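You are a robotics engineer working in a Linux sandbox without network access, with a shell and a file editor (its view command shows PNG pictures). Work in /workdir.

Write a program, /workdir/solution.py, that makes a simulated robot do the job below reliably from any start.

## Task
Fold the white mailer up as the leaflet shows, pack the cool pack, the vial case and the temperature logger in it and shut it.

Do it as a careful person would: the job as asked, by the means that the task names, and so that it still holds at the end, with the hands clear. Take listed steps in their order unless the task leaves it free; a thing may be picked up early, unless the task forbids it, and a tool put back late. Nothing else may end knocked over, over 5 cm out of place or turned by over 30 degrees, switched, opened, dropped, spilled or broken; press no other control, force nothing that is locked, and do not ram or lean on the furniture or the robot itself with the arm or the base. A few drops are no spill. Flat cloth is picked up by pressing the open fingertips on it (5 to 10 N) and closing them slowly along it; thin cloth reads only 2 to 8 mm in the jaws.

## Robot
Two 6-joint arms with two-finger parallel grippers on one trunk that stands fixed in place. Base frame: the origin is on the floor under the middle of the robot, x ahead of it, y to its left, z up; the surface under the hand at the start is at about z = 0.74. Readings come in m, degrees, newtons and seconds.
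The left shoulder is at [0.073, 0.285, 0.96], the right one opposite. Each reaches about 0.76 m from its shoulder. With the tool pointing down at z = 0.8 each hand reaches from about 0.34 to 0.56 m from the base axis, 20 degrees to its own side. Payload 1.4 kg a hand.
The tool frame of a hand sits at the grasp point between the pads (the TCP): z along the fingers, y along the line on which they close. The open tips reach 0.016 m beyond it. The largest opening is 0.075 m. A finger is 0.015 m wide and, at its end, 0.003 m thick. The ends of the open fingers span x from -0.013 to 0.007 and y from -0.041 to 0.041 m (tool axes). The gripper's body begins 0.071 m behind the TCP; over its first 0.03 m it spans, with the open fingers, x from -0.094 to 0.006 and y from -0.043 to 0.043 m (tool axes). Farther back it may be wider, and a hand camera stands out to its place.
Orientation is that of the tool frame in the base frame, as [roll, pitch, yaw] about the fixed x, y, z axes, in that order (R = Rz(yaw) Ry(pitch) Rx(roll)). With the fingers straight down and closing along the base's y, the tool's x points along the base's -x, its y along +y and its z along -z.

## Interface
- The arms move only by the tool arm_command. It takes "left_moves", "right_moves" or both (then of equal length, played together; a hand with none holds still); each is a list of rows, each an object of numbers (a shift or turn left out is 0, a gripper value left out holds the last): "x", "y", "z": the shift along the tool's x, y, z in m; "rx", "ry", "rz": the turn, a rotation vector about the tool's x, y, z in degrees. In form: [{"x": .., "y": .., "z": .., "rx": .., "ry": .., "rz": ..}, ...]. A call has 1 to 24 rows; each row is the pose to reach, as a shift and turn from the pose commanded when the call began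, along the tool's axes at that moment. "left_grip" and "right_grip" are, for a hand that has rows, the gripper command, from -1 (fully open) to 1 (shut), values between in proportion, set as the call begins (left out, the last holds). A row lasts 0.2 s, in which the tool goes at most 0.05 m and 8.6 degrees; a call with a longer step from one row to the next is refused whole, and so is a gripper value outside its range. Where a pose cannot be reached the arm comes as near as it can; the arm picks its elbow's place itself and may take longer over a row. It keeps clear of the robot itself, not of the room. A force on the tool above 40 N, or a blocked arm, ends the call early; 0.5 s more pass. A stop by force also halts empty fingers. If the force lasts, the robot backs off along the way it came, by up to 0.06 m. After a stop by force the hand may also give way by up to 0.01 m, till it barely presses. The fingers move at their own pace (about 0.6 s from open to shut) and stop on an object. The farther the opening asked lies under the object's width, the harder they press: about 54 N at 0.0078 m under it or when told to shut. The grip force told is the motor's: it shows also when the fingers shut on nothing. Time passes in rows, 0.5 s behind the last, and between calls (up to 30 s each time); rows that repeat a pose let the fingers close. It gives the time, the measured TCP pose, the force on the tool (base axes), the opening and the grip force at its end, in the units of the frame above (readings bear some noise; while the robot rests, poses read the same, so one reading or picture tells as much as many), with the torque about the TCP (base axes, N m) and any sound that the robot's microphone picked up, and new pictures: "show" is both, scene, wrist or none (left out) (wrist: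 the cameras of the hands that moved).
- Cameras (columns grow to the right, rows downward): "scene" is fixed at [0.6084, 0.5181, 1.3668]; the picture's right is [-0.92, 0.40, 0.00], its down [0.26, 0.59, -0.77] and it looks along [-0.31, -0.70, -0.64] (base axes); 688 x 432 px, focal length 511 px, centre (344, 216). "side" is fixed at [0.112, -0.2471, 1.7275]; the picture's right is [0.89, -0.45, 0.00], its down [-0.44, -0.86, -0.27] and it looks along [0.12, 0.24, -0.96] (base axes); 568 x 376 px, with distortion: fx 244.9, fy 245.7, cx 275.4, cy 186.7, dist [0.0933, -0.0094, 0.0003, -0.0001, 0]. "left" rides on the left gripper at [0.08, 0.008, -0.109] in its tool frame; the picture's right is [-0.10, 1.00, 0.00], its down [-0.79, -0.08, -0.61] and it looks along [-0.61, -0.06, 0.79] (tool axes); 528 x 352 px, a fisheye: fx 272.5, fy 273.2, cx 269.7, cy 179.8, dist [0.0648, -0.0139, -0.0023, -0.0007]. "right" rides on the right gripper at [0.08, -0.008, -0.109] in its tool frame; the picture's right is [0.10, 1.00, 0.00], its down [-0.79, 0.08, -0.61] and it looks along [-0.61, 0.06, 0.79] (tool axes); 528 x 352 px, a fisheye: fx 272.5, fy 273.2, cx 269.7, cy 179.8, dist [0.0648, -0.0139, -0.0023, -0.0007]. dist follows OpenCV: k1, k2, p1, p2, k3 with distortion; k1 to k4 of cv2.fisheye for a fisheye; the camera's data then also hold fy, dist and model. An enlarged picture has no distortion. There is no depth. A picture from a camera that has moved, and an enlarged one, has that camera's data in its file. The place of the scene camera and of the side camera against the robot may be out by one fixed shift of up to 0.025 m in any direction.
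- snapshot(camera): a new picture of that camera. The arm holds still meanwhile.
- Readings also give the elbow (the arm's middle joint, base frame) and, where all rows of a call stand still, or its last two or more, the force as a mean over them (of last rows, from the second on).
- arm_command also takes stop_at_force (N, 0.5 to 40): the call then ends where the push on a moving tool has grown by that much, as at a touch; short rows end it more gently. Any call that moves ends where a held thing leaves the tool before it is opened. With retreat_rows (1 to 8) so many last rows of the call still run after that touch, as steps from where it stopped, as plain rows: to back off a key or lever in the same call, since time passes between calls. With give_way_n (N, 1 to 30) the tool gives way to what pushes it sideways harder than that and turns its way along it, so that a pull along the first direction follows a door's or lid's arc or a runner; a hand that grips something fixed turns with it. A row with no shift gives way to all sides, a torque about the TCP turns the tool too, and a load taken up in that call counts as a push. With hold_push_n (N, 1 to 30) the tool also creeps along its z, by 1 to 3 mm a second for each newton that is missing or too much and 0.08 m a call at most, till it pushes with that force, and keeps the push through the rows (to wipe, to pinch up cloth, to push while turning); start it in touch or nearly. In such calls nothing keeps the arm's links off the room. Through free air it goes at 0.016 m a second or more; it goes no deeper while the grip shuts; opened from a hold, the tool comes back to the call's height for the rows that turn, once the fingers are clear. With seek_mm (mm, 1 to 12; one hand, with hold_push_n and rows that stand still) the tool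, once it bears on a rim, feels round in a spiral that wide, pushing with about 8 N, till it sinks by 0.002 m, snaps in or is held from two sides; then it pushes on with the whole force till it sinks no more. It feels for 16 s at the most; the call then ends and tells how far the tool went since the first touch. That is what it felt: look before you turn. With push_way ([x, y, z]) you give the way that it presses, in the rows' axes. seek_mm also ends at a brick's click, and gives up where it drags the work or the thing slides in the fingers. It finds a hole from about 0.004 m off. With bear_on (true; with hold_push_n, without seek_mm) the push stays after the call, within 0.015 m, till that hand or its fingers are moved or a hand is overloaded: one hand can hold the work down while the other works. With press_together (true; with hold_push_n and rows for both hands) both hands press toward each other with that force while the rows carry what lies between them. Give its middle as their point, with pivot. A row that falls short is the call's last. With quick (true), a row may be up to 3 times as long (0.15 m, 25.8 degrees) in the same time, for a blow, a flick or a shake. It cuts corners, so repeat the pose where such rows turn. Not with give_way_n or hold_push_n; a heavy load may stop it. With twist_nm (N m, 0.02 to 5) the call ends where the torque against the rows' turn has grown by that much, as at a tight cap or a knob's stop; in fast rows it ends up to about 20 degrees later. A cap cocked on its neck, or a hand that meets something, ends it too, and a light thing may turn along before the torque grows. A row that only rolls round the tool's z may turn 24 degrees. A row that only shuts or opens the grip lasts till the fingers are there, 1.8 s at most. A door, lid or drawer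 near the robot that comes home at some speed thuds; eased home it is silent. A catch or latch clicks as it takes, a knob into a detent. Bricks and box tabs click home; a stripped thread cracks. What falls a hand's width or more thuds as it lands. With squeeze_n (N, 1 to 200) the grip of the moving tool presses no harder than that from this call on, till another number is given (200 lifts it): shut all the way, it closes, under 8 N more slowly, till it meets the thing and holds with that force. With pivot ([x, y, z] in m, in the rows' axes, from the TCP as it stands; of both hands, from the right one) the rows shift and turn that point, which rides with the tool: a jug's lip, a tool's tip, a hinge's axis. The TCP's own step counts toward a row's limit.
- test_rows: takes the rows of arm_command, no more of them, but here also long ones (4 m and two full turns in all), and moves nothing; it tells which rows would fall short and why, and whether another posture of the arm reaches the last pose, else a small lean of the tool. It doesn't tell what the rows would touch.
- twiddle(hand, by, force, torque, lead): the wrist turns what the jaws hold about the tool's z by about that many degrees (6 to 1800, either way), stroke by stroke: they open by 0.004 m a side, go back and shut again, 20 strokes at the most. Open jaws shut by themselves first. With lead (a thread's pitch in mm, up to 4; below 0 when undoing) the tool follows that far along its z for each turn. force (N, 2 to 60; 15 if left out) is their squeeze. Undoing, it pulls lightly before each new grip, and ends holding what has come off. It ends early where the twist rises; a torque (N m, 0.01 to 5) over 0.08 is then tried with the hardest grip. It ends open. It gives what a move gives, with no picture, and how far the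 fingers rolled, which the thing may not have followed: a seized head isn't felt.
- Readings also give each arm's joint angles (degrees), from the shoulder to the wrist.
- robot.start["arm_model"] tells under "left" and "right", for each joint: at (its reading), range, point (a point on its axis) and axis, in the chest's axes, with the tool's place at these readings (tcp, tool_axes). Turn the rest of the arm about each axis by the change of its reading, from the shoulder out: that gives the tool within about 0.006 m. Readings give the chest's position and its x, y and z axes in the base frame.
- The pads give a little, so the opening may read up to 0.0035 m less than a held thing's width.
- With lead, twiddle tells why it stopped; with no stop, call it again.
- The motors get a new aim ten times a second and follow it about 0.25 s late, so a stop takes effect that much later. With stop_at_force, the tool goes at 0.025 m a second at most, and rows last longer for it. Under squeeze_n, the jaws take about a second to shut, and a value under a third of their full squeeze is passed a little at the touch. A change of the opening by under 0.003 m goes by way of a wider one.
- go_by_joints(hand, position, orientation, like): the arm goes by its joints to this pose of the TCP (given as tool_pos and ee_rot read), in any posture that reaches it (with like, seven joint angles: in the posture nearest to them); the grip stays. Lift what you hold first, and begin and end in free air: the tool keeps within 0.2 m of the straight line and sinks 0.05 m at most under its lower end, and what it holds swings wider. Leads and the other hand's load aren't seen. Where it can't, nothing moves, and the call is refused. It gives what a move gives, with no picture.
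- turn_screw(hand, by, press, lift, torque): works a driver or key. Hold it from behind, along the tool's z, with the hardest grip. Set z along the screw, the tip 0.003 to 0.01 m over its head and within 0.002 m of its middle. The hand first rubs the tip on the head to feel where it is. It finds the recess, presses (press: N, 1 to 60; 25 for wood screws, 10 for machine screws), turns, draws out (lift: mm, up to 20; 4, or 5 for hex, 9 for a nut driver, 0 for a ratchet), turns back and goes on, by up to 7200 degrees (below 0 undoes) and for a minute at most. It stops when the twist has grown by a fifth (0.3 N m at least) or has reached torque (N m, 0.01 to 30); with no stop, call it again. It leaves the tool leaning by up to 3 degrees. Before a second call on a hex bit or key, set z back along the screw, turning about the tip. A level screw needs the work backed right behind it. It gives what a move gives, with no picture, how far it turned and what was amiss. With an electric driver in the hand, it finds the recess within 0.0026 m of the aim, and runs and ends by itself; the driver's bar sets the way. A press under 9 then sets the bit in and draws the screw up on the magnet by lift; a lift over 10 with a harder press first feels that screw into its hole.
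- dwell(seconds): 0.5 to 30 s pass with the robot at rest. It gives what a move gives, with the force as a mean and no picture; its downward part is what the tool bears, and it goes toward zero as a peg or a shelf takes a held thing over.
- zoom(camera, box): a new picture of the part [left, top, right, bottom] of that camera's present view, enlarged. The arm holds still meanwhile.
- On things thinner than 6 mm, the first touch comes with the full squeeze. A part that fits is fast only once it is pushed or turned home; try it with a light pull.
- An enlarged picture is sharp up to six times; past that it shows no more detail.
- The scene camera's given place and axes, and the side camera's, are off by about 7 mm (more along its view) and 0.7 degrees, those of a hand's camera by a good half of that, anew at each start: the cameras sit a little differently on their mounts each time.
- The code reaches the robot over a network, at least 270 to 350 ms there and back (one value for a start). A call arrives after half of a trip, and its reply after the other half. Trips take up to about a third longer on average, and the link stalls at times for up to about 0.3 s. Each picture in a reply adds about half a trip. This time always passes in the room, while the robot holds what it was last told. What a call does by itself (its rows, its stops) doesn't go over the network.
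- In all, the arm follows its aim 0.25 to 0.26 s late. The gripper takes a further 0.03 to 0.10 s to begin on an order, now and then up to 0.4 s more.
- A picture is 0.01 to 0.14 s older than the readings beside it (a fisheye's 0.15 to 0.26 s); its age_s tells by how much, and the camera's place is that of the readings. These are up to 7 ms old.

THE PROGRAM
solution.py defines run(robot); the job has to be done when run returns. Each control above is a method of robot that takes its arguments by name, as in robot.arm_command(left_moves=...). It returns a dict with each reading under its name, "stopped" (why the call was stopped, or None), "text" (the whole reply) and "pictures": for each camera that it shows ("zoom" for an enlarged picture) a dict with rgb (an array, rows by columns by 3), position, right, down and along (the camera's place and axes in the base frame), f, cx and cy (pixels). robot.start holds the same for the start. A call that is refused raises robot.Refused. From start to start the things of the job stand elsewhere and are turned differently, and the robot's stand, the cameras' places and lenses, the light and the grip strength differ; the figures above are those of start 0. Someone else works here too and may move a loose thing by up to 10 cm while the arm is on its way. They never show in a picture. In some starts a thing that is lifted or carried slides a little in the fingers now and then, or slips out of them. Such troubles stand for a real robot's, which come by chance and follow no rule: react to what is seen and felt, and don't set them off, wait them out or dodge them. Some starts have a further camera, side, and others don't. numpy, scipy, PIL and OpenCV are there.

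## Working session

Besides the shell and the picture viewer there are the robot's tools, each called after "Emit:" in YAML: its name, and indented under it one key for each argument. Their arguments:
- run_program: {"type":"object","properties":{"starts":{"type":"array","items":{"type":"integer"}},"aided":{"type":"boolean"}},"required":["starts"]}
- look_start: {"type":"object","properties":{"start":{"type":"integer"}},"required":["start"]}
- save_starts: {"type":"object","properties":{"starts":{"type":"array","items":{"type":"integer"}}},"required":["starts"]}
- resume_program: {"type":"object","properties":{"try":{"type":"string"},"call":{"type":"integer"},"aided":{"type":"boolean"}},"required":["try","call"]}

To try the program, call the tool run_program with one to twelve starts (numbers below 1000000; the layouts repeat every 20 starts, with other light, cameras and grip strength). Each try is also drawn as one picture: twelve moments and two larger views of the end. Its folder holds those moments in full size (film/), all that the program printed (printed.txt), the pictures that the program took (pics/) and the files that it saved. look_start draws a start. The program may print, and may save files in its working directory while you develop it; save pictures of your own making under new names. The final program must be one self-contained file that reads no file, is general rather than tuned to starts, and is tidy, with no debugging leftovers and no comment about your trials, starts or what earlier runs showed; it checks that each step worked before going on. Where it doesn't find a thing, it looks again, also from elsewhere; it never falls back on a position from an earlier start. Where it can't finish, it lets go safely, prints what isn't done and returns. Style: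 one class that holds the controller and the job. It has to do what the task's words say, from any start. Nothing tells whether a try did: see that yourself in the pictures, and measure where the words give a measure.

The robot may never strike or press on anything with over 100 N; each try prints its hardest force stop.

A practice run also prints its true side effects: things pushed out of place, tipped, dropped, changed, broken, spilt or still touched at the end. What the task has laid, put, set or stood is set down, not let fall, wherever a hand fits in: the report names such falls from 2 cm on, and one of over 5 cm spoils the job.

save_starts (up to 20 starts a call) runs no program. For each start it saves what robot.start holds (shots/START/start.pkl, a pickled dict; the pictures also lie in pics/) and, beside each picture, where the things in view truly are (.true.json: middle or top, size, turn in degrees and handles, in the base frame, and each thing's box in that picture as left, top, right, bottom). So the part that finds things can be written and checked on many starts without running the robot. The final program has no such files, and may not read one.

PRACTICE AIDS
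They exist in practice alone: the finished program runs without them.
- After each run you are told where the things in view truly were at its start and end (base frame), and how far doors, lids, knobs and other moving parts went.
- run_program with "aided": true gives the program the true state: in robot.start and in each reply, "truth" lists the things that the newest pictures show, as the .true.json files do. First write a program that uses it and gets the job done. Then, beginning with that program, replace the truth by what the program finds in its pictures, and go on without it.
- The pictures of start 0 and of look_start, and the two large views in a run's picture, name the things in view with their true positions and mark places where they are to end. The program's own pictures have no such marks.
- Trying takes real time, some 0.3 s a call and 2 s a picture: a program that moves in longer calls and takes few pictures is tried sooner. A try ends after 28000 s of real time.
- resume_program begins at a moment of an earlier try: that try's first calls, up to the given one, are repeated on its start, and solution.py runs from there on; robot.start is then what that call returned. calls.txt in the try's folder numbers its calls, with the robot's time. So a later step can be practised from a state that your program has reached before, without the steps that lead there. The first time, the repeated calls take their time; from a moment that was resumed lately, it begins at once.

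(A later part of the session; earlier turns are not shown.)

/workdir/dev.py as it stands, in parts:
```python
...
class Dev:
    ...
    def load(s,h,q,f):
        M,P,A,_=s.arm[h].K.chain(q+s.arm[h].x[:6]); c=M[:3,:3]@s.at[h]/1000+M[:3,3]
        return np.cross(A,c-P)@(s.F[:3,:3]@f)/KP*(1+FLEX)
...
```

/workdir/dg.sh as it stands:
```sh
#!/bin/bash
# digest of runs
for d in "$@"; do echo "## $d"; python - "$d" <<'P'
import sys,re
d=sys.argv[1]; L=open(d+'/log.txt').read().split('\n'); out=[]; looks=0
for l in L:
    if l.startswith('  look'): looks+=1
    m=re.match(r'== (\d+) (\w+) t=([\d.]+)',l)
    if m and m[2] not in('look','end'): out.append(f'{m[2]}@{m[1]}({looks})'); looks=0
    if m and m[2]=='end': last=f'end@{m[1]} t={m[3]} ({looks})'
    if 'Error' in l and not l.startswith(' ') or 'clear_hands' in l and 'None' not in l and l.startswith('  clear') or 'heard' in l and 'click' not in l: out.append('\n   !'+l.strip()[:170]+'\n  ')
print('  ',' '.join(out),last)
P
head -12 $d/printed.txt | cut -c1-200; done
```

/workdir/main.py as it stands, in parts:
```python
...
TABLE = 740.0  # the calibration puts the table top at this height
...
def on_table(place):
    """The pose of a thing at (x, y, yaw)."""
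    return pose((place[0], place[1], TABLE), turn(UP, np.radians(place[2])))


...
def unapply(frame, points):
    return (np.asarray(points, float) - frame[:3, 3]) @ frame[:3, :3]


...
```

Emit:
run_program:
  starts: [0,9,1,2,3,4]
  aided: true

```text
start 0: the program ran to its end; ended at 1241 s after 533 calls; force stops 0; side effects: none; picture: runs/058_start0/film.png
truly, at the start (base frame, m): white mailer middle [0.287, -0.175, 0.741], turned -57.0 degrees; cool pack middle [0.294, 0.214, 0.748], turned -73.0 degrees; white mailer inside top [0.29, -0.173, 0.743], turned -57.0 degrees; vial case middle [0.481, -0.347, 0.749], turned -109.0 degrees; temperature logger middle [0.321, -0.45, 0.748], turned -161.0 degrees; white mailer left back ear middle [0.291, -0.037, 0.741], turned to 0.0 degrees (shut 90.0, open 0.0); white mailer left lid wing middle [0.364, 0.0, 0.741], turned to 0.0 degrees (shut 90.0, open 0.0); white mailer left wall top middle [0.201, -0.044, 0.741], turned to -0.0 degrees (shut 90.0, open 0.0); white mailer left outer wall middle [0.219, -0.072, 0.741], turned to -0.0 degrees (shut 90.0, open 0.0); white mailer left inner wall middle [0.184, -0.018, 0.741], turned to -0.0 degrees (shut 90.0, open 0.0); white mailer back wall middle [0.354, -0.13, 0.741], turned to -0.0 degrees (shut 90.0, open 0.0); white mailer right inner wall middle [0.39, -0.332, 0.741], turned to -0.0 degrees (shut 90.0, open 0.0); white mailer right front ear middle [0.282, -0.313, 0.741], turned to -0.0 degrees (shut 90.0, open 0.0); white mailer right wall top middle [0.372, -0.305, 0.741], turned to -0.0 degrees (shut 90.0, open 0.0); white mailer lid middle [0.421, -0.087, 0.741], turned to -0.0 degrees (shut 90.0, open 0.0); white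 mailer left front ear middle [0.158, -0.124, 0.741], turned to -0.0 degrees (shut 90.0, open 0.0)
truly, at the end (base frame, m): white mailer middle [0.399, -0.047, 0.741], turned -89.0 degrees; cool pack middle [0.394, -0.009, 0.751], turned -89.0 degrees; white mailer inside top [0.403, -0.047, 0.743], turned -89.0 degrees; vial case middle [0.395, -0.064, 0.752], turned -87.0 degrees; white mailer left wall top middle [0.398, 0.043, 0.801], turned to 77.0 degrees (shut 90.0, open 0.0); white mailer right wall top middle [0.401, -0.137, 0.801], turned to 79.6 degrees (shut 90.0, open 0.0); white mailer left front ear middle [0.368, 0.042, 0.77], turned to 89.5 degrees (shut 90.0, open 0.0); white mailer right front ear middle [0.372, -0.138, 0.77], turned to 89.4 degrees (shut 90.0, open 0.0); white mailer left lid wing middle [0.399, 0.035, 0.777], turned to 89.0 degrees (shut 90.0, open 0.0); white mailer left inner wall middle [0.398, 0.039, 0.773], turned to 102.1 degrees (shut 90.0, open 0.0); white mailer left outer wall middle [0.398, 0.046, 0.771], turned to 89.7 degrees (shut 90.0, open 0.0); white mailer right lid wing middle [0.402, -0.129, 0.777], turned to 91.0 degrees (shut 90.0, open 0.0); white mailer right inner wall middle [0.401, -0.134, 0.773], turned to 99.6 degrees (shut 90.0, open 0.0); white mailer right outer wall middle [0.401, -0.141, 0.771], turned to 89.6 degrees (shut 90.0, open 0.0); white mailer left back ear middle [0.426, 0.043, 0.769], turned to 89.5 degrees (shut 90.0, open 0.0); white mailer right back ear middle [0.43, -0.137, 0.769], turned to 89.5 degrees (shut 90.0, open 0.0)
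truly, parts that move: white mailer left back ear turns from 90 (shut) to 0 (open) degrees: 0 at the start, -67.5 to 172 on the way, 89.5 at the end; white mailer left lid wing turns from 90 (shut) to 0 (open) degrees: 0 at the start, 0 to 172 on the way, 89 at the end; white mailer left wall top turns from 90 (shut) to 0 (open) degrees: -0 at the start, -0.1 to 88.6 on the way, 77 at the end; white mailer left outer wall turns from 90 (shut) to 0 (open) degrees: -0 at the start, -0.1 to 90.5 on the way, 89.7 at the end; white mailer left inner wall turns from 90 (shut) to 0 (open) degrees: -0 at the start, -0.2 to 110 on the way, 102.1 at the end; white mailer back wall turns from 90 (shut) to 0 (open) degrees: -0 at the start, -0.1 to 160.2 on the way, 91.3 at the end; white mailer right inner wall turns from 90 (shut) to 0 (open) degrees: -0 at the start, -0.1 to 110.1 on the way, 99.6 at the end; white mailer right front ear turns from 90 (shut) to 0 (open) degrees: -0 at the start, -77.7 to 165.6 on the way, 89.4 at the end

start 9: the program ran to its end; ended at 1147 s after 473 calls; force stops 0; side effects: none; picture: runs/058_start9/film.png
truly, at the start (base frame, m): white mailer middle [0.355, 0.002, 0.741], turned -94.0 degrees; cool pack middle [0.512, 0.362, 0.748], turned 169.0 degrees; white mailer inside top [0.359, 0.002, 0.743], turned -94.0 degrees; vial case middle [0.294, -0.297, 0.749], turned 171.0 degrees; temperature logger middle [0.497, -0.34, 0.748], turned 153.0 degrees; white mailer left front ear middle [0.284, 0.12, 0.741], turned to -0.0 degrees (shut 90.0, open 0.0); white mailer left outer wall middle [0.364, 0.125, 0.741], turned to -0.0 degrees (shut 90.0, open 0.0); white mailer left wall top middle [0.367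, 0.157, 0.741], turned to -0.0 degrees (shut 90.0, open 0.0); white mailer left inner wall middle [0.369, 0.189, 0.741], turned to -0.0 degrees (shut 90.0, open 0.0); white mailer front wall middle [0.275, 0.008, 0.741], turned to 0.0 degrees (shut 90.0, open 0.0); white mailer right wall top middle [0.344, -0.153, 0.741], turned to -0.0 degrees (shut 90.0, open 0.0); white mailer right inner wall middle [0.342, -0.185, 0.741], turned to -0.0 degrees (shut 90.0, open 0.0); white mailer right outer wall middle [0.346, -0.121, 0.741], turned to -0.0 degrees (shut 90.0, open 0.0); white mailer right front ear middle [0.268, -0.104, 0.741], turned to -0.0 degrees (shut 90.0, open 0.0); white mailer left back ear middle [0.443, 0.108, 0.741], turned to 0.0 degrees (shut 90.0, open 0.0); white mailer right back ear middle [0.427, -0.116, 0.741], turned to 0.0 degrees (shut 90.0, open 0.0)
truly, at the end (base frame, m): white mailer middle [0.402, 0.003, 0.741], turned -87.0 degrees; cool pack middle [0.396, 0.039, 0.751], turned 92.0 degrees; vial case middle [0.402, -0.017, 0.752], turned 95.0 degrees; temperature logger middle [0.408, -0.046, 0.757], turned 175.0 degrees; white mailer right wall top middle [0.406, -0.087, 0.801], turned to 82.9 degrees (shut 90.0, open 0.0); white mailer left wall top middle [0.398, 0.093, 0.801], turned to 86.6 degrees (shut 90.0, open 0.0); white mailer right front ear middle [0.376, -0.088, 0.771], turned to 89.4 degrees (shut 90.0, open 0.0); white mailer left front ear middle [0.368, 0.092, 0.771], turned to 89.4 degrees (shut 90.0, open 0.0); white mailer right lid wing middle [0.407, -0.079, 0.777], turned to 89.0 degrees (shut 90.0, open 0.0); white mailer left lid wing middle [0.399, 0.086, 0.777], turned to 89.1 degrees (shut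 90.0, open 0.0); white mailer right inner wall middle [0.406, -0.083, 0.773], turned to 96.4 degrees (shut 90.0, open 0.0); white mailer right outer wall middle [0.407, -0.09, 0.771], turned to 89.6 degrees (shut 90.0, open 0.0); white mailer left outer wall middle [0.398, 0.097, 0.771], turned to 89.5 degrees (shut 90.0, open 0.0); white mailer left inner wall middle [0.398, 0.09, 0.772], turned to 92.7 degrees (shut 90.0, open 0.0); white mailer left back ear middle [0.426, 0.095, 0.769], turned to 89.4 degrees (shut 90.0, open 0.0); white mailer lid middle [0.402, 0.003, 0.798], turned to 91.2 degrees (shut 90.0, open 0.0)
truly, parts that move: white mailer left front ear turns from 90 (shut) to 0 (open) degrees: -0 at the start, -76.8 to 165.2 on the way, 89.4 at the end; white mailer left outer wall turns from 90 (shut) to 0 (open) degrees: -0 at the start, -0.2 to 90.5 on the way, 89.5 at the end; white mailer left wall top turns from 90 (shut) to 0 (open) degrees: -0 at the start, -0 to 93.8 on the way, 86.6 at the end; white mailer left inner wall turns from 90 (shut) to 0 (open) degrees: -0 at the start, -0 to 111.5 on the way, 92.7 at the end; white mailer front wall turns from 90 (shut) to 0 (open) degrees: 0 at the start, 0 to 160.9 on the way, 87.1 at the end; white mailer right wall top turns from 90 (shut) to 0 (open) degrees: -0 at the start, -0 to 94.6 on the way, 82.9 at the end; white mailer right inner wall turns from 90 (shut) to 0 (open) degrees: -0 at the start, -0.1 to 110.2 on the way, 96.4 at the end; white mailer right outer wall turns from 90 (shut) to 0 (open) degrees: -0 at the start, -0.7 to 90.5 on the way, 89.6 at the end

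start 1: the program ran to its end; ended at 1452 s after 596 calls; force stops 0; side effects: none; picture: runs/058_start1/film.png
truly, at the start (base frame, m): white mailer middle [0.376, -0.155, 0.741], turned -87.0 degrees; cool pack middle [0.49, 0.167, 0.748], turned -37.0 degrees; white mailer inside top [0.38, -0.154, 0.743], turned -87.0 degrees; vial case middle [0.527, -0.344, 0.749], turned 169.0 degrees; temperature logger middle [0.292, -0.343, 0.748], turned 163.0 degrees; white mailer left front ear middle [0.29, -0.047, 0.741], turned to -0.0 degrees (shut 90.0, open 0.0); white mailer left wall top middle [0.367, 0.001, 0.741], turned to -0.0 degrees (shut 90.0, open 0.0); white mailer left inner wall middle [0.365, 0.033, 0.741], turned to -0.0 degrees (shut 90.0, open 0.0); white mailer left outer wall middle [0.369, -0.032, 0.741], turned to -0.0 degrees (shut 90.0, open 0.0); white mailer right front ear middle [0.303, -0.271, 0.741], turned to -0.0 degrees (shut 90.0, open 0.0); white mailer front wall middle [0.295, -0.159, 0.741], turned to 0.0 degrees (shut 90.0, open 0.0); white mailer left back ear middle [0.449, -0.038, 0.741], turned to 0.0 degrees (shut 90.0, open 0.0); white mailer right outer wall middle [0.383, -0.277, 0.741], turned to -0.0 degrees (shut 90.0, open 0.0); white mailer right wall top middle [0.385, -0.31, 0.741], turned to -0.0 degrees (shut 90.0, open 0.0); white mailer right inner wall middle [0.387, -0.342, 0.741], turned to -0.0 degrees (shut 90.0, open 0.0); white mailer back wall middle [0.457, -0.15, 0.741], turned to -0.0 degrees (shut 90.0, open 0.0)
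truly, at the end (base frame, m): white mailer middle [0.421, -0.043, 0.741], turned -89.0 degrees; cool pack middle [0.419, -0.006, 0.751], turned -89.0 degrees; white mailer inside top [0.425, -0.043, 0.743], turned -89.0 degrees; vial case middle [0.419, -0.063, 0.752], turned 92.0 degrees; temperature logger middle [0.429, -0.097, 0.757], turned 174.0 degrees; white mailer left lid wing middle [0.416, 0.039, 0.811], turned to 90.7 degrees (shut 90.0, open 0.0); white mailer right lid wing middle [0.419, -0.125, 0.811], turned to 88.1 degrees (shut 90.0, open 0.0); white mailer left wall top middle [0.419, 0.048, 0.801], turned to 85.6 degrees (shut 90.0, open 0.0); white mailer right wall top middle [0.423, -0.133, 0.801], turned to 79.7 degrees (shut 90.0, open 0.0); white mailer tuck flap middle [0.365, -0.044, 0.846], turned to 58.2 degrees (shut 90.0, open 0.0); white mailer left front ear middle [0.391, 0.047, 0.769], turned to 89.5 degrees (shut 90.0, open 0.0); white mailer left outer wall middle [0.419, 0.051, 0.771], turned to 89.5 degrees (shut 90.0, open 0.0); white mailer left inner wall middle [0.419, 0.044, 0.772], turned to 93.6 degrees (shut 90.0, open 0.0); white mailer right front ear middle [0.395, -0.133, 0.769], turned to 89.5 degrees (shut 90.0, open 0.0); white mailer right inner wall middle [0.423, -0.129, 0.773], turned to 99.5 degrees (shut 90.0, open 0.0); white mailer right outer wall middle [0.423, -0.136, 0.771], turned to 89.6 degrees (shut 90.0, open 0.0)
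truly, parts that move: white mailer left front ear turns from 90 (shut) to 0 (open) degrees: -0 at the start, -75.7 to 165.8 on the way, 89.5 at the end; white mailer left wall top turns from 90 (shut) to 0 (open) degrees: -0 at the start, -0.1 to 98.1 on the way, 85.6 at the end; white mailer left inner wall turns from 90 (shut) to 0 (open) degrees: -0 at the start, -0.1 to 113.1 on the way, 93.6 at the end; white mailer left outer wall turns from 90 (shut) to 0 (open) degrees: -0 at the start, -0.2 to 90.5 on the way, 89.5 at the end; white mailer right front ear turns from 90 (shut) to 0 (open) degrees: -0 at the start, -75.7 to 161.9 on the way, 89.5 at the end; white mailer front wall turns from 90 (shut) to 0 (open) degrees: 0 at the start, 0 to 160.5 on the way, 91.3 at the end; white mailer left back ear turns from 90 (shut) to 0 (open) degrees: 0 at the start, -63.2 to 171.9 on the way, 89.5 at the end; white mailer right outer wall turns from 90 (shut) to 0 (open) degrees: -0 at the start, -0.7 to 90.5 on the way, 89.6 at the end
Trying again for a packed temperature logger: stopped in row 16 (right hand): the held thing left the tool; the commanded pose is now the measured one
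Trying again for a folded left wing: stopped in row 1 (left hand): the held thing left the tool; the commanded pose is now the measured one

start 2: the program ran to its end; ended at 1003 s after 428 calls; force stops 0; side effects: none; picture: runs/058_start2/film.png
truly, at the start (base frame, m): white mailer middle [0.269, -0.108, 0.741], turned -65.0 degrees; cool pack middle [0.514, 0.158, 0.748], turned 38.0 degrees; white mailer inside top [0.273, -0.107, 0.743], turned -65.0 degrees; vial case middle [0.371, -0.366, 0.749], turned -70.0 degrees; temperature logger middle [0.315, -0.438, 0.748], turned 92.0 degrees; white mailer left back ear middle [0.293, 0.027, 0.741], turned to 0.0 degrees (shut 90.0, open 0.0); white mailer left outer wall middle [0.217, 0.003, 0.741], turned to -0.0 degrees (shut 90.0, open 0.0); white mailer left wall top middle [0.203, 0.033, 0.741], turned to -0.0 degrees (shut 90.0, open 0.0); white mailer left lid wing middle [0.371, 0.053, 0.741], turned to 0.0 degrees (shut 90.0, open 0.0); white mailer left inner wall middle [0.189, 0.062, 0.741], turned to -0.0 degrees (shut 90.0, open 0.0); white mailer back wall middle [0.342, -0.074, 0.741], turned to -0.0 degrees (shut 90.0, open 0.0); white mailer left front ear middle [0.149, -0.04, 0.741], turned to -0.0 degrees (shut 90.0, open 0.0); white mailer lid middle [0.414, -0.04, 0.741], turned to -0.0 degrees (shut 90.0, open 0.0); white mailer front wall middle [0.196, -0.142, 0.741], turned to 0.0 degrees (shut 90.0, open 0.0); white mailer tuck flap middle [0.483, -0.008, 0.741], turned to -0.0 degrees (shut 90.0, open 0.0); white mailer right inner wall middle [0.348, -0.279, 0.741], turned to -0.0 degrees (shut 90.0, open 0.0)
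truly, at the end (base frame, m): white mailer middle [0.416, -0.046, 0.741], turned -93.0 degrees; cool pack middle [0.552, 0.33, 0.748], turned 95.0 degrees; white mailer inside top [0.42, -0.046, 0.743], turned -93.0 degrees; vial case middle [0.429, -0.456, 0.749], turned -113.0 degrees; temperature logger middle [0.315, -0.438, 0.748], turned 92.0 degrees; white mailer right lid wing middle [0.462, -0.152, 0.851], turned to 9.3 degrees (shut 90.0, open 0.0); white mailer left wall top middle [0.422, 0.044, 0.801], turned to 88.2 degrees (shut 90.0, open 0.0); white mailer left lid wing middle [0.478, 0.054, 0.851], turned to 0.1 degrees (shut 90.0, open 0.0); white mailer left front ear middle [0.393, 0.046, 0.769], turned to 89.4 degrees (shut 90.0, open 0.0); white mailer right front ear middle [0.382, -0.136, 0.769], turned to 83.3 degrees (shut 90.0, open 0.0); white mailer left outer wall middle [0.422, 0.048, 0.771], turned to 89.5 degrees (shut 90.0, open 0.0); white mailer left inner wall middle [0.421, 0.041, 0.772], turned to 91.0 degrees (shut 90.0, open 0.0); white mailer right back ear middle [0.44, -0.14, 0.77], turned to 83.9 degrees (shut 90.0, open 0.0); white mailer left back ear middle [0.451, 0.043, 0.77], turned to 89.4 degrees (shut 90.0, open 0.0); white mailer tuck flap middle [0.477, -0.049, 0.926], turned to 0.0 degrees (shut 90.0, open 0.0); white mailer lid middle [0.472, -0.049, 0.85], turned to -3.3 degrees (shut 90.0, open 0.0)
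truly, parts that move: white mailer left back ear turns from 90 (shut) to 0 (open) degrees: 0 at the start, -70.9 to 168.9 on the way, 89.4 at the end; white mailer left outer wall turns from 90 (shut) to 0 (open) degrees: -0 at the start, -0.2 to 90.5 on the way, 89.5 at the end; white mailer left wall top turns from 90 (shut) to 0 (open) degrees: -0 at the start, -0.1 to 96.3 on the way, 88.2 at the end; white mailer left lid wing turns from 90 (shut) to 0 (open) degrees: 0 at the start, 0 to 0.2 on the way, 0.1 at the end; white mailer left inner wall turns from 90 (shut) to 0 (open) degrees: -0 at the start, -0.2 to 110.2 on the way, 91 at the end; white mailer back wall turns from 90 (shut) to 0 (open) degrees: -0 at the start, -0.1 to 160.8 on the way, 89.5 at the end; white mailer left front ear turns from 90 (shut) to 0 (open) degrees: -0 at the start, -71.9 to 164.9 on the way, 89.4 at the end; white mailer lid turns from 90 (shut) to 0 (open) degrees: -0 at the start, -16.7 to 5.2 on the way, -3.3 at the end

start 3: the program ran to its end; ended at 1154 s after 469 calls; force stops 0; side effects: none; picture: runs/058_start3/film.png
truly, at the start (base frame, m): white mailer middle [0.283, -0.104, 0.741], turned -81.0 degrees; cool pack middle [0.506, 0.187, 0.748], turned 175.0 degrees; white mailer inside top [0.287, -0.103, 0.743], turned -81.0 degrees; vial case middle [0.519, -0.249, 0.749], turned 106.0 degrees; temperature logger middle [0.483, -0.339, 0.748], turned 134.0 degrees; white mailer left wall top middle [0.259, 0.05, 0.741], turned to -0.0 degrees (shut 90.0, open 0.0); white mailer left outer wall middle [0.264, 0.018, 0.741], turned to -0.0 degrees (shut 90.0, open 0.0); white mailer left inner wall middle [0.254, 0.082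, 0.741], turned to -0.0 degrees (shut 90.0, open 0.0); white mailer left back ear middle [0.344, 0.02, 0.741], turned to 0.0 degrees (shut 90.0, open 0.0); white mailer left front ear middle [0.187, -0.005, 0.741], turned to -0.0 degrees (shut 90.0, open 0.0); white mailer right wall top middle [0.308, -0.258, 0.741], turned to -0.0 degrees (shut 90.0, open 0.0); white mailer right inner wall middle [0.313, -0.289, 0.741], turned to -0.0 degrees (shut 90.0, open 0.0); white mailer right outer wall middle [0.302, -0.225, 0.741], turned to -0.0 degrees (shut 90.0, open 0.0); white mailer right front ear middle [0.222, -0.227, 0.741], turned to -0.0 degrees (shut 90.0, open 0.0); white mailer left lid wing middle [0.426, 0.023, 0.741], turned to 0.0 degrees (shut 90.0, open 0.0); white mailer back wall middle [0.363, -0.091, 0.741], turned to -0.0 degrees (shut 90.0, open 0.0)
truly, at the end (base frame, m): white mailer middle [0.412, -0.045, 0.741], turned -90.0 degrees; cool pack middle [0.409, -0.006, 0.751], turned 90.0 degrees; white mailer inside top [0.416, -0.045, 0.743], turned -90.0 degrees; vial case middle [0.408, -0.063, 0.752], turned 92.0 degrees; temperature logger middle [0.415, -0.102, 0.757], turned 173.0 degrees; white mailer right wall top middle [0.412, -0.135, 0.801], turned to 82.4 degrees (shut 90.0, open 0.0); white mailer left wall top middle [0.412, 0.046, 0.8], turned to 90.8 degrees (shut 90.0, open 0.0); white mailer left front ear middle [0.382, 0.045, 0.77], turned to 89.4 degrees (shut 90.0, open 0.0); white mailer right lid wing middle [0.413, -0.126, 0.777], turned to 92.4 degrees (shut 90.0, open 0.0); white mailer left lid wing middle [0.413, 0.038, 0.777], turned to 89.1 degrees (shut 90.0, open 0.0); white mailer right outer wall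 middle [0.412, -0.138, 0.771], turned to 89.6 degrees (shut 90.0, open 0.0); white mailer right inner wall middle [0.412, -0.131, 0.773], turned to 96.8 degrees (shut 90.0, open 0.0); white mailer left outer wall middle [0.412, 0.049, 0.771], turned to 89.5 degrees (shut 90.0, open 0.0); white mailer left inner wall middle [0.412, 0.042, 0.772], turned to 88.5 degrees (shut 90.0, open 0.0); white mailer left back ear middle [0.44, 0.046, 0.769], turned to 89.5 degrees (shut 90.0, open 0.0); white mailer lid middle [0.412, -0.045, 0.798], turned to 91.2 degrees (shut 90.0, open 0.0)
truly, parts that move: white mailer left wall top turns from 90 (shut) to 0 (open) degrees: -0 at the start, -0.1 to 98 on the way, 90.8 at the end; white mailer left outer wall turns from 90 (shut) to 0 (open) degrees: -0 at the start, -0.2 to 90.5 on the way, 89.5 at the end; white mailer left inner wall turns from 90 (shut) to 0 (open) degrees: -0 at the start, -0 to 109.7 on the way, 88.5 at the end; white mailer left back ear turns from 90 (shut) to 0 (open) degrees: 0 at the start, -71.5 to 166.6 on the way, 89.5 at the end; white mailer left front ear turns from 90 (shut) to 0 (open) degrees: -0 at the start, -74.8 to 163.9 on the way, 89.4 at the end; white mailer right wall top turns from 90 (shut) to 0 (open) degrees: -0 at the start, -0 to 97.9 on the way, 82.4 at the end; white mailer right inner wall turns from 90 (shut) to 0 (open) degrees: -0 at the start, -0.1 to 109.5 on the way, 96.8 at the end; white mailer right outer wall turns from 90 (shut) to 0 (open) degrees: -0 at the start, -0.8 to 90.5 on the way, 89.6 at the end

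start 4: the program ran to its end; ended at 1382 s after 585 calls; force stops 0; side effects: none; picture: runs/058_start4/film.png
truly, at the start (base frame, m): white mailer middle [0.292, 0.051, 0.741], turned -78.0 degrees; cool pack middle [0.415, 0.298, 0.748], turned 109.0 degrees; white mailer inside top [0.296, 0.052, 0.743], turned -78.0 degrees; vial case middle [0.453, -0.26, 0.749], turned -10.0 degrees; temperature logger middle [0.519, -0.137, 0.748], turned -74.0 degrees; white mailer left back ear middle [0.345, 0.178, 0.741], turned to 0.0 degrees (shut 90.0, open 0.0); white mailer left lid wing middle [0.426, 0.187, 0.741], turned to 0.0 degrees (shut 90.0, open 0.0); white mailer back wall middle [0.371, 0.069, 0.741], turned to -0.0 degrees (shut 90.0, open 0.0); white mailer left outer wall middle [0.265, 0.171, 0.741], turned to -0.0 degrees (shut 90.0, open 0.0); white mailer lid middle [0.448, 0.085, 0.741], turned to -0.0 degrees (shut 90.0, open 0.0); white mailer left wall top middle [0.258, 0.204, 0.741], turned to -0.0 degrees (shut 90.0, open 0.0); white mailer left inner wall middle [0.252, 0.235, 0.741], turned to -0.0 degrees (shut 90.0, open 0.0); white mailer tuck flap middle [0.522, 0.102, 0.741], turned to -0.0 degrees (shut 90.0, open 0.0); white mailer left front ear middle [0.19, 0.144, 0.741], turned to -0.0 degrees (shut 90.0, open 0.0); white mailer front wall middle [0.213, 0.034, 0.741], turned to 0.0 degrees (shut 90.0, open 0.0); white mailer right back ear middle [0.393, -0.042, 0.741], turned to 0.0 degrees (shut 90.0, open 0.0)
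truly, at the end (base frame, m): white mailer middle [0.423, 0.009, 0.741], turned -75.0 degrees; cool pack middle [0.407, 0.042, 0.751], turned 104.0 degrees; white mailer inside top [0.427, 0.01, 0.743], turned -75.0 degrees; vial case middle [0.425, -0.014, 0.752], turned -71.0 degrees; temperature logger middle [0.435, -0.041, 0.757], turned 13.0 degrees; white mailer left lid wing middle [0.4, 0.087, 0.813], turned to 90.0 degrees (shut 90.0, open 0.0); white mailer left wall top middle [0.401, 0.096, 0.8], turned to 94.1 degrees (shut 90.0, open 0.0); white mailer tuck flap middle [0.371, -0.005, 0.848], turned to 61.6 degrees (shut 90.0, open 0.0); white mailer right lid wing middle [0.441, -0.072, 0.813], turned to 88.6 degrees (shut 90.0, open 0.0); white mailer left front ear middle [0.373, 0.089, 0.769], turned to 89.5 degrees (shut 90.0, open 0.0); white mailer left outer wall middle [0.4, 0.099, 0.771], turned to 89.6 degrees (shut 90.0, open 0.0); white mailer right wall top middle [0.446, -0.078, 0.801], turned to 84.4 degrees (shut 90.0, open 0.0); white mailer left inner wall middle [0.401, 0.092, 0.771], turned to 85.1 degrees (shut 90.0, open 0.0); white mailer right front ear middle [0.419, -0.085, 0.769], turned to 89.5 degrees (shut 90.0, open 0.0); white mailer lid middle [0.433, 0.011, 0.83], turned to 52.6 degrees (shut 90.0, open 0.0); white mailer left back ear middle [0.428, 0.103, 0.769], turned to 89.5 degrees (shut 90.0, open 0.0)
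truly, parts that move: white mailer left back ear turns from 90 (shut) to 0 (open) degrees: 0 at the start, -65.7 to 169 on the way, 89.5 at the end; white mailer left lid wing turns from 90 (shut) to 0 (open) degrees: 0 at the start, 0 to 172 on the way, 90 at the end; white mailer back wall turns from 90 (shut) to 0 (open) degrees: -0 at the start, -0.1 to 159.3 on the way, 91.3 at the end; white mailer left outer wall turns from 90 (shut) to 0 (open) degrees: -0 at the start, -0.2 to 90.5 on the way, 89.6 at the end; white mailer lid turns from 90 (shut) to 0 (open) degrees: -0 at the start, -16.2 to 85.9 on the way, 52.6 at the end; white mailer left wall top turns from 90 (shut) to 0 (open) degrees: -0 at the start, -0 to 94.2 on the way, 94.1 at the end; white mailer left inner wall turns from 90 (shut) to 0 (open) degrees: -0 at the start, -0.1 to 107.3 on the way, 85.1 at the end; white mailer tuck flap turns from 90 (shut) to 0 (open) degrees: -0 at the start, -5 to 133.1 on the way, 61.6 at the end
```

```bash
cd /workdir; ./dg.sh runs/058_start*; grep -n 'item temp' runs/058_start9/log.txt | tail -2; awk '/pack:/{p=1} p' runs/058_start9/log.txt | grep -B14 -m1 'pack_all' | cut -c1-200
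```

```text
## runs/058_start0
   prepare@80(6) lift_lid@115(3) pry_walls@175(6) raise_walls@236(4) turn_ears@323(3) lock_sides@404(3) pack_all@449(3) turn_flaps@506(3) shut@533(1) end@533 t=1240.4 (0)
## runs/058_start1
   prepare@55(2) lift_lid@82(2) pry_walls@124(4) raise_walls@176(2) turn_ears@255(2) lock_sides@360(4) 
   !clear_hands stopped in row 16 (right hand): the held thing left the tool; the commanded pose is now the measured one
   pack_all@417(4) 
   !clear_hands stopped in row 1 (left hand): the held thing left the tool; the commanded pose is now the measured one
   turn_flaps@483(4) 
   !RuntimeError: gave up on a shut lid
   end@596 t=1451.4 (6)
Trying again for a packed temperature logger: stopped in row 16 (right hand): the held thing left the tool; the commanded pose is now the measured one
Trying again for a folded left wing: stopped in row 1 (left hand): the held thing left the tool; the commanded pose is now the measured one
## runs/058_start2
   prepare@55(4) lift_lid@84(2) pry_walls@132(5) raise_walls@188(3) turn_ears@299(4) 
   !RuntimeError: gave up on a locked left side
   end@428 t=1002.5 (5)
## runs/058_start3
   prepare@55(2) lift_lid@84(2) pry_walls@124(4) raise_walls@175(2) turn_ears@255(2) lock_sides@328(3) pack_all@383(5) turn_flaps@436(3) shut@469(2) end@469 t=1153.5 (0)
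## runs/058_start4
   prepare@55(2) lift_lid@84(2) pry_walls@126(4) raise_walls@177(2) turn_ears@256(2) lock_sides@364(4) pack_all@413(4) turn_flaps@466(3) 
   !RuntimeError: gave up on a shut lid
   end@585 t=1381.5 (6)
## runs/058_start9
   prepare@49(3) lift_lid@78(2) pry_walls@120(4) raise_walls@170(2) turn_ears@250(2) lock_sides@331(3) pack_all@382(4) turn_flaps@440(3) shut@473(2) end@473 t=1146.3 (0)
44:  item temperature logger [ 453.7 -412.6  164.2] err [ 3.2 -4.9  0. ]
439:  item temperature logger [ 452.8 -411.1  164.2] err [ 3.1 -3.1  0. ]
371 pick:1127 r [ 55.7 413.4  10.2] e[1.4 0.2 4. ] w54 |  
372 pick:1128 r [ 55.1 413.6   8.7] e[0.8 0.4 2.5] w27 g19 |  
373 pick:1131 r [ 52.  412.3  31.2] e[-2.3 -0.9 -3.1] w27 g20 |  
374 pack:1599 r [-5.  50.3 82.4] e[-1.   1.1  1.5] w27 g20 |  
375 pack:1601 r [-0.4 47.3 44.4] e[-0.4 -1.9  3.4] w27 g20 |  
376 pack:1601 r [ 0.1 48.  41.5] e[-0.2 -2.8  3.4] w27 g20 |  
377 pack:1601 r [-0.2 49.5 40.1] e[-0.4 -2.3  2.5] w27 g20 |  
378 set_down:1150 r [ 3.1 46.8 31.1] e[ 2.1 -2.4  8.2] w27 g19 |  
379 set_down:1151 r [ 5.9 45.2 30. ] e[ 4.9 -4.  19.1] F[ 0. -0. -2.] w27 g19 |  
380 release:1142 r [ 6.4 44.6 27.1] e[ 5.4 -4.7 16.2] w36 |  
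381 release:1143 r [-10.5  52.8  92.4] e[ 0.5  3.5 -3.5] w36 |  
382 look:1023 l [-43.8 115.6 151. ] e[-0.   1.7  1.7] w75 r [-44.  113.1 147.1] e[-0.1 -0.8 -2.1] w75 |  
  look [398.3   0.8  -0.1] err [ 0.5 -0.1 -0.2] sh 0.59 3s F=90 B=86 Lfe=90 Lbe=90 Lo=91 Lt=88/81 Li=98 Rfe=90 Rbe=90 Rw=11 Ro=89 Rt=89/83 Ri=98 amiss ['B', 'Lfe', 'Lbe', 'Lt', 'Rfe', 'Rbe']
== 382 look t=914.1 real=1188
== 382 pack_all t=914.1 real=1188
```

```bash
cd /workdir; for r in 9 3 0; do echo "# $r"; grep -E ' (set_down|release):' runs/058_start$r/log.txt | tail -12 | grep -v 'w75' | cut -c1-120 | awk 'NR%4==2 || NR%4==3'; done; python - <<'E'
import pickle,numpy as np
from main import *
np.set_printoptions(precision=0,suppress=True)
for r in (9,3,0,1,4):
    S=pickle.load(open(f'runs/058_start{r}/shots.pkl','rb')); last=None
    for s in S:
        if 'fit' in s:
            B=on_table(s['tplace']); o=[]
            for n,t in s['titems'].items():
                p=unapply(B,[t[0],t[1],TABLE])
                if abs(p[1])<90 and abs(p[0])<60: o.append(f"{n[:4]} {p[0]:.0f},{p[1]:.0f} y{(t[2]-s['tplace'][2]+90)%180-90:.0f} z{t[3]:.0f} t{t[4]}")
            if o and o!=last: print(r,s['n'],*o,sep=' | ')
            last=o
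E
```

```text
# 9
349 set_down:1151 r [-2.4 12.2 11.4] e[-3.4  2.2  2.2] F[ 0. -0. -2.] w35 g20 |  
350 release:1142 r [ 0.8  9.9 10.9] e[-0.2 -0.1  1.7] w44 |  
364 set_down:1151 l [-1.3 37.4 14.8] e[-2.3  0.2  2.9] F[ 0.  0. -2.] w43 g21 |  
365 release:1142 l [ 0.3 37.3 14.4] e[-0.7  0.   2.5] w52 |  
379 set_down:1151 r [ 5.9 45.2 30. ] e[ 4.9 -4.  19.1] F[ 0. -0. -2.] w27 g19 |  
380 release:1142 r [ 6.4 44.6 27.1] e[ 5.4 -4.7 16.2] w36 |  
# 3
346 set_down:1151 r [-0.4 10.7 11. ] e[-1.4  0.7  1.7] F[ 0. -0. -2.] w35 g20 |  
347 release:1142 r [ 0.8 10.  10.6] e[-0.2 -0.   1.4] w44 |  
366 set_down:1151 l [-1.7 37.8 16.3] e[-2.7  0.6  4.4] F[ 0.  0. -2.] w43 g19 |  
367 release:1142 l [ 2.5 35.7 17.5] e[ 1.5 -1.6  5.6] w52 |  
380 set_down:1151 r [ 7.4 44.7 28. ] e[ 6.4 -4.5 17.1] F[ 0. -0. -2.] w27 g20 |  
381 release:1142 r [10.  45.7 27.8] e[ 9.  -3.6 16.9] w36 |  
# 0
416 set_down:1151 r [-3.5 13.7 10.8] e[-4.5  3.7  1.5] F[ 0. -0. -2.] w36 g16 |  
417 release:1142 r [-2.5 11.2 11.3] e[-3.5  1.2  2. ] w44 |  
431 set_down:1151 l [-1.4 38.9 14. ] e[-2.4  1.7  2.1] F[ 0.  0. -2.] w44 g16 |  
432 release:1142 l [ 1.5 36.4 14.4] e[ 0.5 -0.9  2.5] w51 |  
446 set_down:1151 r [ 8.5 43.8 28.7] e[ 7.5 -5.4 17.8] F[ 0. -0. -2.] w28 g17 |  
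447 release:1142 r [10.9 44.2 28.1] e[ 9.9 -5.  17.2] w35 |  
9 | 352 | vial -3,-10 y0 z12 t0.0
9 | 367 | cool -5,37 y-1 z11 t0.0 | vial -2,-19 y2 z12 t0.0
9 | 382 | cool -5,37 y-1 z11 t0.0 | vial -2,-22 y2 z12 t0.0 | temp 3,-51 y-87 z17 t90.0
9 | 404 | cool -4,36 y-0 z11 t0.0 | vial -2,-21 y3 z12 t0.0 | temp 4,-51 y-87 z17 t90.0
9 | 424 | cool -5,36 y-0 z11 t0.0 | vial -1,-21 y3 z12 t0.0 | temp 4,-50 y-86 z17 t90.0
9 | 440 | cool -5,36 y-1 z11 t0.0 | vial -2,-21 y3 z12 t0.0 | temp 3,-50 y-77 z17 t90.0
9 | 446 | cool -4,37 y-0 z11 t0.0 | vial -1,-20 y3 z12 t0.0 | temp 4,-50 y-85 z17 t90.0
9 | 473 | cool -5,36 y-1 z11 t0.0 | vial -1,-20 y2 z12 t0.0 | temp 3,-50 y82 z17 t90.0
3 | 349 | vial -5,-9 y0 z12 t0.0
3 | 369 | cool -3,39 y0 z11 t0.0 | vial -4,-17 y3 z12 t0.0
3 | 383 | cool -3,39 y0 z11 t0.0 | vial -3,-18 y2 z12 t0.0 | temp 3,-56 y-85 z17 t90.0
3 | 402 | cool -3,39 y-0 z11 t0.0 | vial -4,-18 y2 z12 t0.0 | temp 4,-56 y-85 z17 t90.0
3 | 420 | cool -3,39 y0 z11 t0.0 | vial -4,-18 y1 z12 t0.0 | temp 3,-57 y-84 z17 t90.0
3 | 436 | cool -3,38 y0 z11 t0.0 | vial -3,-19 y2 z12 t0.0 | temp 4,-58 y-86 z17 t90.0
3 | 442 | cool -3,38 y-0 z11 t0.0 | vial -4,-19 y2 z12 t0.0 | temp 3,-58 y-86 z17 t90.0
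3 | 469 | cool -3,39 y0 z11 t0.0 | vial -4,-18 y2 z12 t0.0 | temp 3,-57 y83 z17 t90.0
0 | 419 | vial -5,-11 y0 z12 t0.0
0 | 434 | cool -4,38 y0 z11 t0.0 | vial -4,-16 y2 z12 t0.0
0 | 449 | cool -4,38 y0 z11 t0.0 | vial -5,-17 y2 z12 t0.0 | temp 6,-53 y-82 z17 t90.0
0 | 468 | cool -4,38 y-0 z11 t0.0 | vial -5,-17 y2 z12 t0.0 | temp 6,-53 y-82 z17 t90.0
0 | 488 | cool -4,38 y0 z11 t0.0 | vial -5,-17 y2 z12 t0.0 | temp 5,-52 y-80 z17 t90.0
0 | 506 | cool -4,38 y-0 z11 t0.0 | vial -4,-17 y2 z12 t0.0 | temp 6,-52 y-81 z17 t90.0
0 | 533 | cool -5,38 y0 z11 t0.0 | vial -5,-17 y2 z12 t0.0 | temp 6,-53 y76 z17 t90.0
1 | 375 | vial -4,-10 y0 z12 t0.0
1 | 390 | cool -2,38 y0 z11 t0.0 | vial -3,-18 y1 z12 t0.0
1 | 417 | cool -2,38 y0 z11 t0.0 | vial -2,-18 y0 z12 t0.0 | temp 7,-53 y-86 z17 t90.0
1 | 441 | cool -1,37 y0 z11 t0.0 | vial -2,-19 y0 z12 t0.0 | temp 6,-54 y-86 z17 t90.0
1 | 449 | cool -2,38 y-0 z11 t0.0 | vial -2,-19 y1 z12 t0.0 | temp 7,-54 y-87 z17 t90.0
1 | 467 | cool -2,36 y1 z11 t0.0 | vial -2,-20 y1 z12 t0.0 | temp 7,-55 y-88 z17 t90.0
1 | 483 | cool -2,36 y0 z11 t0.0 | vial -2,-20 y0 z12 t0.0 | temp 7,-55 y-89 z17 t90.0
1 | 510 | cool -2,36 y0 z11 t0.0 | vial -1,-20 y0 z12 t0.0 | temp 7,-55 y73 z17 t90.0
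1 | 536 | cool -2,37 y0 z11 t0.0 | vial -2,-20 y0 z12 t0.0 | temp 7,-54 y82 z17 t90.0
1 | 542 | cool -2,36 y0 z11 t0.0 | vial -2,-20 y0 z12 t0.0 | temp 6,-55 y81 z17 t90.0
1 | 543 | cool -2,36 y1 z11 t0.0 | vial -2,-20 y1 z12 t0.0 | temp 8,-55 y82 z17 t90.0
1 | 570 | cool -2,36 y0 z11 t0.0 | vial -2,-20 y0 z12 t0.0 | temp 7,-54 y82 z17 t90.0
1 | 596 | cool -1,37 y-0 z11 t0.0 | vial -2,-20 y1 z12 t0.0 | temp 7,-54 y83 z17 t90.0
4 | 384 | vial -5,-10 y-0 z12 t0.0
4 | 399 | cool -7,37 y-1 z11 t0.0 | vial -4,-19 y5 z12 t0.0
4 | 413 | cool -7,36 y-1 z11 t0.0 | vial -3,-22 y5 z12 t0.0 | temp 1,-50 y6 z17 t90.0
4 | 432 | cool -8,37 y-0 z11 t0.0 | vial -3,-21 y5 z12 t0.0 | temp 1,-50 y-84 z17 t90.0
4 | 450 | cool -8,36 y-1 z11 t0.0 | vial -3,-21 y5 z12 t0.0 | temp 1,-49 y-83 z17 t90.0
4 | 466 | cool -7,36 y-1 z11 t0.0 | vial -2,-22 y5 z12 t0.0 | temp 1,-50 y-84 z17 t90.0
4 | 492 | cool -8,36 y-1 z11 t0.0 | vial -3,-21 y4 z12 t0.0 | temp 0,-49 y85 z17 t90.0
4 | 519 | cool -8,36 y-1 z11 t0.0 | vial -4,-22 y4 z12 t0.0 | temp 0,-50 y86 z17 t90.0
4 | 525 | cool -7,36 y-1 z11 t0.0 | vial -3,-22 y5 z12 t0.0 | temp 0,-50 y87 z17 t90.0
4 | 552 | cool -8,36 y-1 z11 t0.0 | vial -5,-22 y4 z12 t0.0 | temp -1,-50 y87 z17 t90.0
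4 | 558 | cool -7,36 y-1 z11 t0.0 | vial -4,-22 y5 z12 t0.0 | temp 0,-51 y88 z17 t90.0
4 | 585 | cool -7,36 y-1 z11 t0.0 | vial -5,-22 y4 z12 t0.0 | temp -2,-51 y88 z17 t90.0
```

```bash
cd /workdir; for r in 1 4; do echo "# $r"; grep -B1 -A24 -m1 '== .* turn_flaps' runs/058_start$r/log.txt | grep -v '^==' | cut -c1-170 | tail -n +6; done
```

```text
# 1
489 bear:1312 l [-20.   90.2  65. ] e[0.  0.2 3. ] w24 |  
490 bear:1313 l [-22.9  87.9  62.4] e[-2.9 -2.1  0.4] F[ -0.   -1.5 -20. ] w25 g8 |  
491 shut_lid:1655 (l e[-2.8 -2.1  0.5] f[ 0.8  1.  19.3]) r [ 54.6  20.3 209.1] e[0.4 0.3 1.2] w50 | tuck=47 
492 shut_lid:1659 r [ 35.2  -3.8 191.4] e[2.1 4.2 3.6] F[ 0.1  0.  -0.5] w50 | tuck=55 lid=3 
493 shut_lid:1659 r [  3.2  -5.5 173.2] e[-2.5  2.5 -4.1] F[-0.7 -0.  -2. ] w50 | tuck=68 lid=7 B=91 
494 shut_lid:1659 r [-11.1  -5.6 160.6] e[ 3.3  2.4 -0.9] F[-0.5 -0.  -1.6] w50 | tuck=76 lid=14 
495 shut_lid:1659 r [-28.7  -5.8 142.6] e[ 0.2  2.2 -1.3] F[-0.2  0.  -2.1] w50 | tuck=82 lid=25 
496 shut_lid:1659 r [-36.9  -4.7 128.4] e[1.4 3.3 1.3] F[ 0.6 -0.  -2.1] w41 | tuck=88 lid=33 
497 shut_lid:1659 r [-42.8  -4.1 114.7] e[-2.4  3.9 -0.5] F[ 1.3  0.  -2.8] w41 | tuck=93 lid=40 Rw=88 
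498 shut_lid:1659 r [-39.9  -2.  107.5] e[-0.5  6.   4.4] F[ 2.5  0.  -3. ] w41 | tuck=101 lid=42 
499 shut_lid:1659 r [-39.6  -3.6  96.2] e[-2.5  4.4  1.4] F[ 2.5  0.  -4.6] w41 g2 | tuck=108 lid=49 
500 shut_lid:1659 r [-36.2  -2.9  90.3] e[ 0.1  5.1 -0.3] F[ 2.9  0.  -5.2] w41 g3 | tuck=117 lid=52 
501 shut_lid:1659 r [-35.5  -3.4  85.8] e[2.  4.6 0.4] F[ 3.2 -0.  -5.2] w41 | tuck=121 lid=55 
502 shut_lid:1659 r [-33.7  -4.3  77.3] e[ 5.9  3.7 -2.2] F[ 3.5  0.  -5.3] w42 g2 | tuck=127 lid=61 
503 shut_lid:1659 r [-34.7  -3.1  70.6] e[ 8.4  4.9 -1.3] F[ 3.4 -0.  -4.2] w41 g2 | lid=65 
504 shut_lid:1666 r [ 7.2 -6.3 89.9] e[15.5  1.7 11.1] F[ 0.  -0.  -4.5] w42 g6 | tuck=124 lid=58 
505 shut_lid:1666 r [ 7.  -8.5 78.5] e[15.3 -0.5 -0.3] F[ 0.  -0.  -4.5] w72 | lid=71 tuck=73 
506 shut_lid:1666 r [ 4.7 -8.  68.6] e[15.4 -0.   4.8] F[ 0. -0. -6.] w72 | lid=84 Lw=89 tuck=61 Rw=89 
# 4
472 bear:1313 l [-21.4  89.4  64.7] e[-1.4 -0.6  2.7] F[  0.   -1.5 -20. ] w26 g7 |  
473 shut_lid:1655 (l e[-1.4 -0.6  2.7] f[-1.7 -0.6 19.7]) r [ 53.9  21.6 208.4] e[-0.3  1.6  1. ] w50 |  
474 shut_lid:1659 r [ 37.5  -4.2 191.1] e[4.4 3.8 3.3] F[ 0.1  0.  -0.5] w50 | tuck=55 lid=2 
475 shut_lid:1659 r [  1.   -5.4 173.5] e[-4.7  2.6 -3.8] F[-1.1 -0.  -2. ] w50 | tuck=69 lid=6 B=91 
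476 shut_lid:1659 r [-12.9  -5.5 160.8] e[ 1.5  2.5 -0.7] F[-0.5 -0.  -1.7] w50 | tuck=78 lid=13 
477 shut_lid:1659 r [-26.2  -5.2 145.1] e[2.8 2.8 1.1] F[ 0.1 -0.  -2.1] w50 | tuck=85 lid=22 
478 shut_lid:1659 r [-38.3  -4.1 126.8] e[-0.   3.9 -0.3] F[ 0.5 -0.  -2.8] w41 | tuck=90 lid=32 
479 shut_lid:1659 r [-38.8  -2.8 119.5] e[1.6 5.2 4.3] F[ 1.4 -0.  -3.1] w41 | tuck=95 lid=35 
480 shut_lid:1659 r [-39.2  -2.4 107.2] e[0.2 5.6 4.1] F[ 1.9 -0.  -4.7] w41 | tuck=102 Lw=88 lid=41 
481 shut_lid:1659 r [-42.1  -3.   93.2] e[-5.   5.  -1.6] F[ 1.8  0.  -6.1] w39 g4 | tuck=108 lid=53 
482 shut_lid:1659 r [-35.7  -3.   86.4] e[ 0.6  5.  -4.2] F[ 2.6 -0.  -5.9] w39 g4 | tuck=124 lid=55 
483 shut_lid:1659 r [-28.9  -4.   86.5] e[8.5 4.  1.2] F[ 2.8 -0.  -4.8] w38 g10 | tuck=132 lid=51 
484 shut_lid:1659 r [-29.1  -5.9  81.3] e[10.6  2.1  1.8] F[ 1.9  0.  -5.1] w44 g3 | tuck=129 
485 shut_lid:1659 r [-29.1  -6.6  74.7] e[14.   1.4  2.8] F[ 1.7  0.  -5.2] w44 g2 | tuck=131 lid=55 
486 shut_lid:1666 r [16.4 -6.6 92.6] e[24.7  1.4 13.8] F[ 0.  -0.  -4.5] w43 g7 | tuck=133 lid=48 
487 shut_lid:1666 r [14.2 -8.  82. ] e[22.5  0.   3.2] F[ 0.  -0.  -4.5] w72 g3 | lid=62 tuck=92 
488 shut_lid:1666 r [ 9.9 -7.3 68.3] e[20.5  0.7  4.5] F[ 0. -0. -6.] w72 g2 | lid=83 tuck=69 
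489 shut_lid:1666 r [10.5 -8.5 68.2] e[21.2 -0.5  4.3] F[  0.  -0. -12.] w72 g3 | tuck=67 
```

```bash
cd /workdir; for r in 0 9 3; do echo "# $r"; grep -A26 -m1 '== .* turn_flaps' runs/058_start$r/log.txt | grep -v '^==' | grep shut_lid | tail -n +6 | cut -c18-150; done
```

```text
# 0
 r [-39.4  -6.3 126.2] e[-1.1  1.7 -0.9] F[ 0.6 -0.  -2.6] w41 | tuck=83 lid=36 
 r [-39.5  -5.1 117.5] e[0.9 2.9 2.3] F[ 1.8  0.  -2.7] w41 | tuck=92 lid=39 
 r [-41.   -4.7 104.9] e[-1.6  3.3  1.8] F[ 2.4  0.  -3.7] w41 | tuck=100 lid=45 
 r [-37.6  -5.3  95.7] e[-0.5  2.7  0.8] F[ 2.6 -0.  -4.5] w41 g2 | tuck=111 lid=49 
 r [-34.4  -5.2  89.1] e[ 1.9  2.8 -1.5] F[ 2.6 -0.  -4.9] w41 g3 | tuck=119 lid=53 
 r [-33.5  -5.4  84.8] e[ 4.   2.6 -0.6] F[ 2.5  0.  -4.6] w42 g3 | tuck=123 lid=55 
 r [-34.3  -5.7  79.4] e[ 5.3  2.3 -0.2] F[ 2.5 -0.  -4.4] w41 g3 | tuck=124 lid=59 
 r [-35.5  -5.3  72.6] e[7.6 2.7 0.7] F[ 2.5  0.  -3.9] w42 g3 | lid=64 
 r [ 5.6 -6.4 89.2] e[13.9  1.6 10.4] F[ 0.  -0.  -4.5] w42 g6 | tuck=122 lid=60 
 r [ 7.7 -8.  80.2] e[16.   0.   1.4] F[ 0.  -0.  -4.5] w72 | tuck=104 lid=69 F=89 
 r [-0.9 -6.8 62.9] e[ 9.7  1.2 -0.9] F[ 0. -0. -6.] w72 | lid=91 tuck=88 Lw=89 
 r [-0.5 -6.3 63. ] e[10.1  1.7 -0.9] F[  0.  -0. -12.] w72 |  
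# 9
 r [-36.6  -5.2 128.4] e[1.7 2.8 1.3] F[ 0.7  0.  -2.9] w41 | tuck=91 lid=31 
 r [-40.5  -3.3 117.5] e[-0.1  4.7  2.4] F[ 1.3  0.  -3.6] w41 | tuck=94 Lw=88 lid=37 
 (l e[-0.4 -2.2  2.1] f[-0.9 -0.1 19. ]) r [-40.9  -2.9 104.6] e[-1.5  5.1  1.5] F[ 2.1 -0.  -4.7] w41 | tuck=102 Lt=85 Li=94 lid=44 
 r [-39.7  -3.8  92.1] e[-2.6  4.2 -2.7] F[ 2.3  0.  -5.4] w41 g3 | tuck=111 lid=52 
 r [-37.4  -2.7  88. ] e[-1.1  5.3 -2.6] F[ 2.7  0.  -4.9] w41 g3 | tuck=118 lid=54 
# 3
 r [-36.5  -5.8 128.2] e[1.8 2.2 1.1] F[ 0.4 -0.  -2.8] w41 | tuck=89 lid=32 
 r [-42.6  -4.6 115.4] e[-2.2  3.4  0.3] F[ 1.1 -0.  -3.4] w41 | tuck=91 Lt=88 Lw=88 Li=92 lid=39 
 r [-41.2  -4.  105.2] e[-1.8  4.   2.1] F[ 2.2 -0.  -3.9] w41 | tuck=99 lid=44 
 r [-38.9  -4.4  93.5] e[-1.8  3.6 -1.3] F[ 2.5 -0.  -4.7] w42 | tuck=110 Lt=89 lid=51 Li=91 
 r [-36.1  -4.9  88.6] e[ 0.2  3.1 -2. ] F[ 2.7  0.  -4.6] w42 g2 | tuck=117 lid=54 
```

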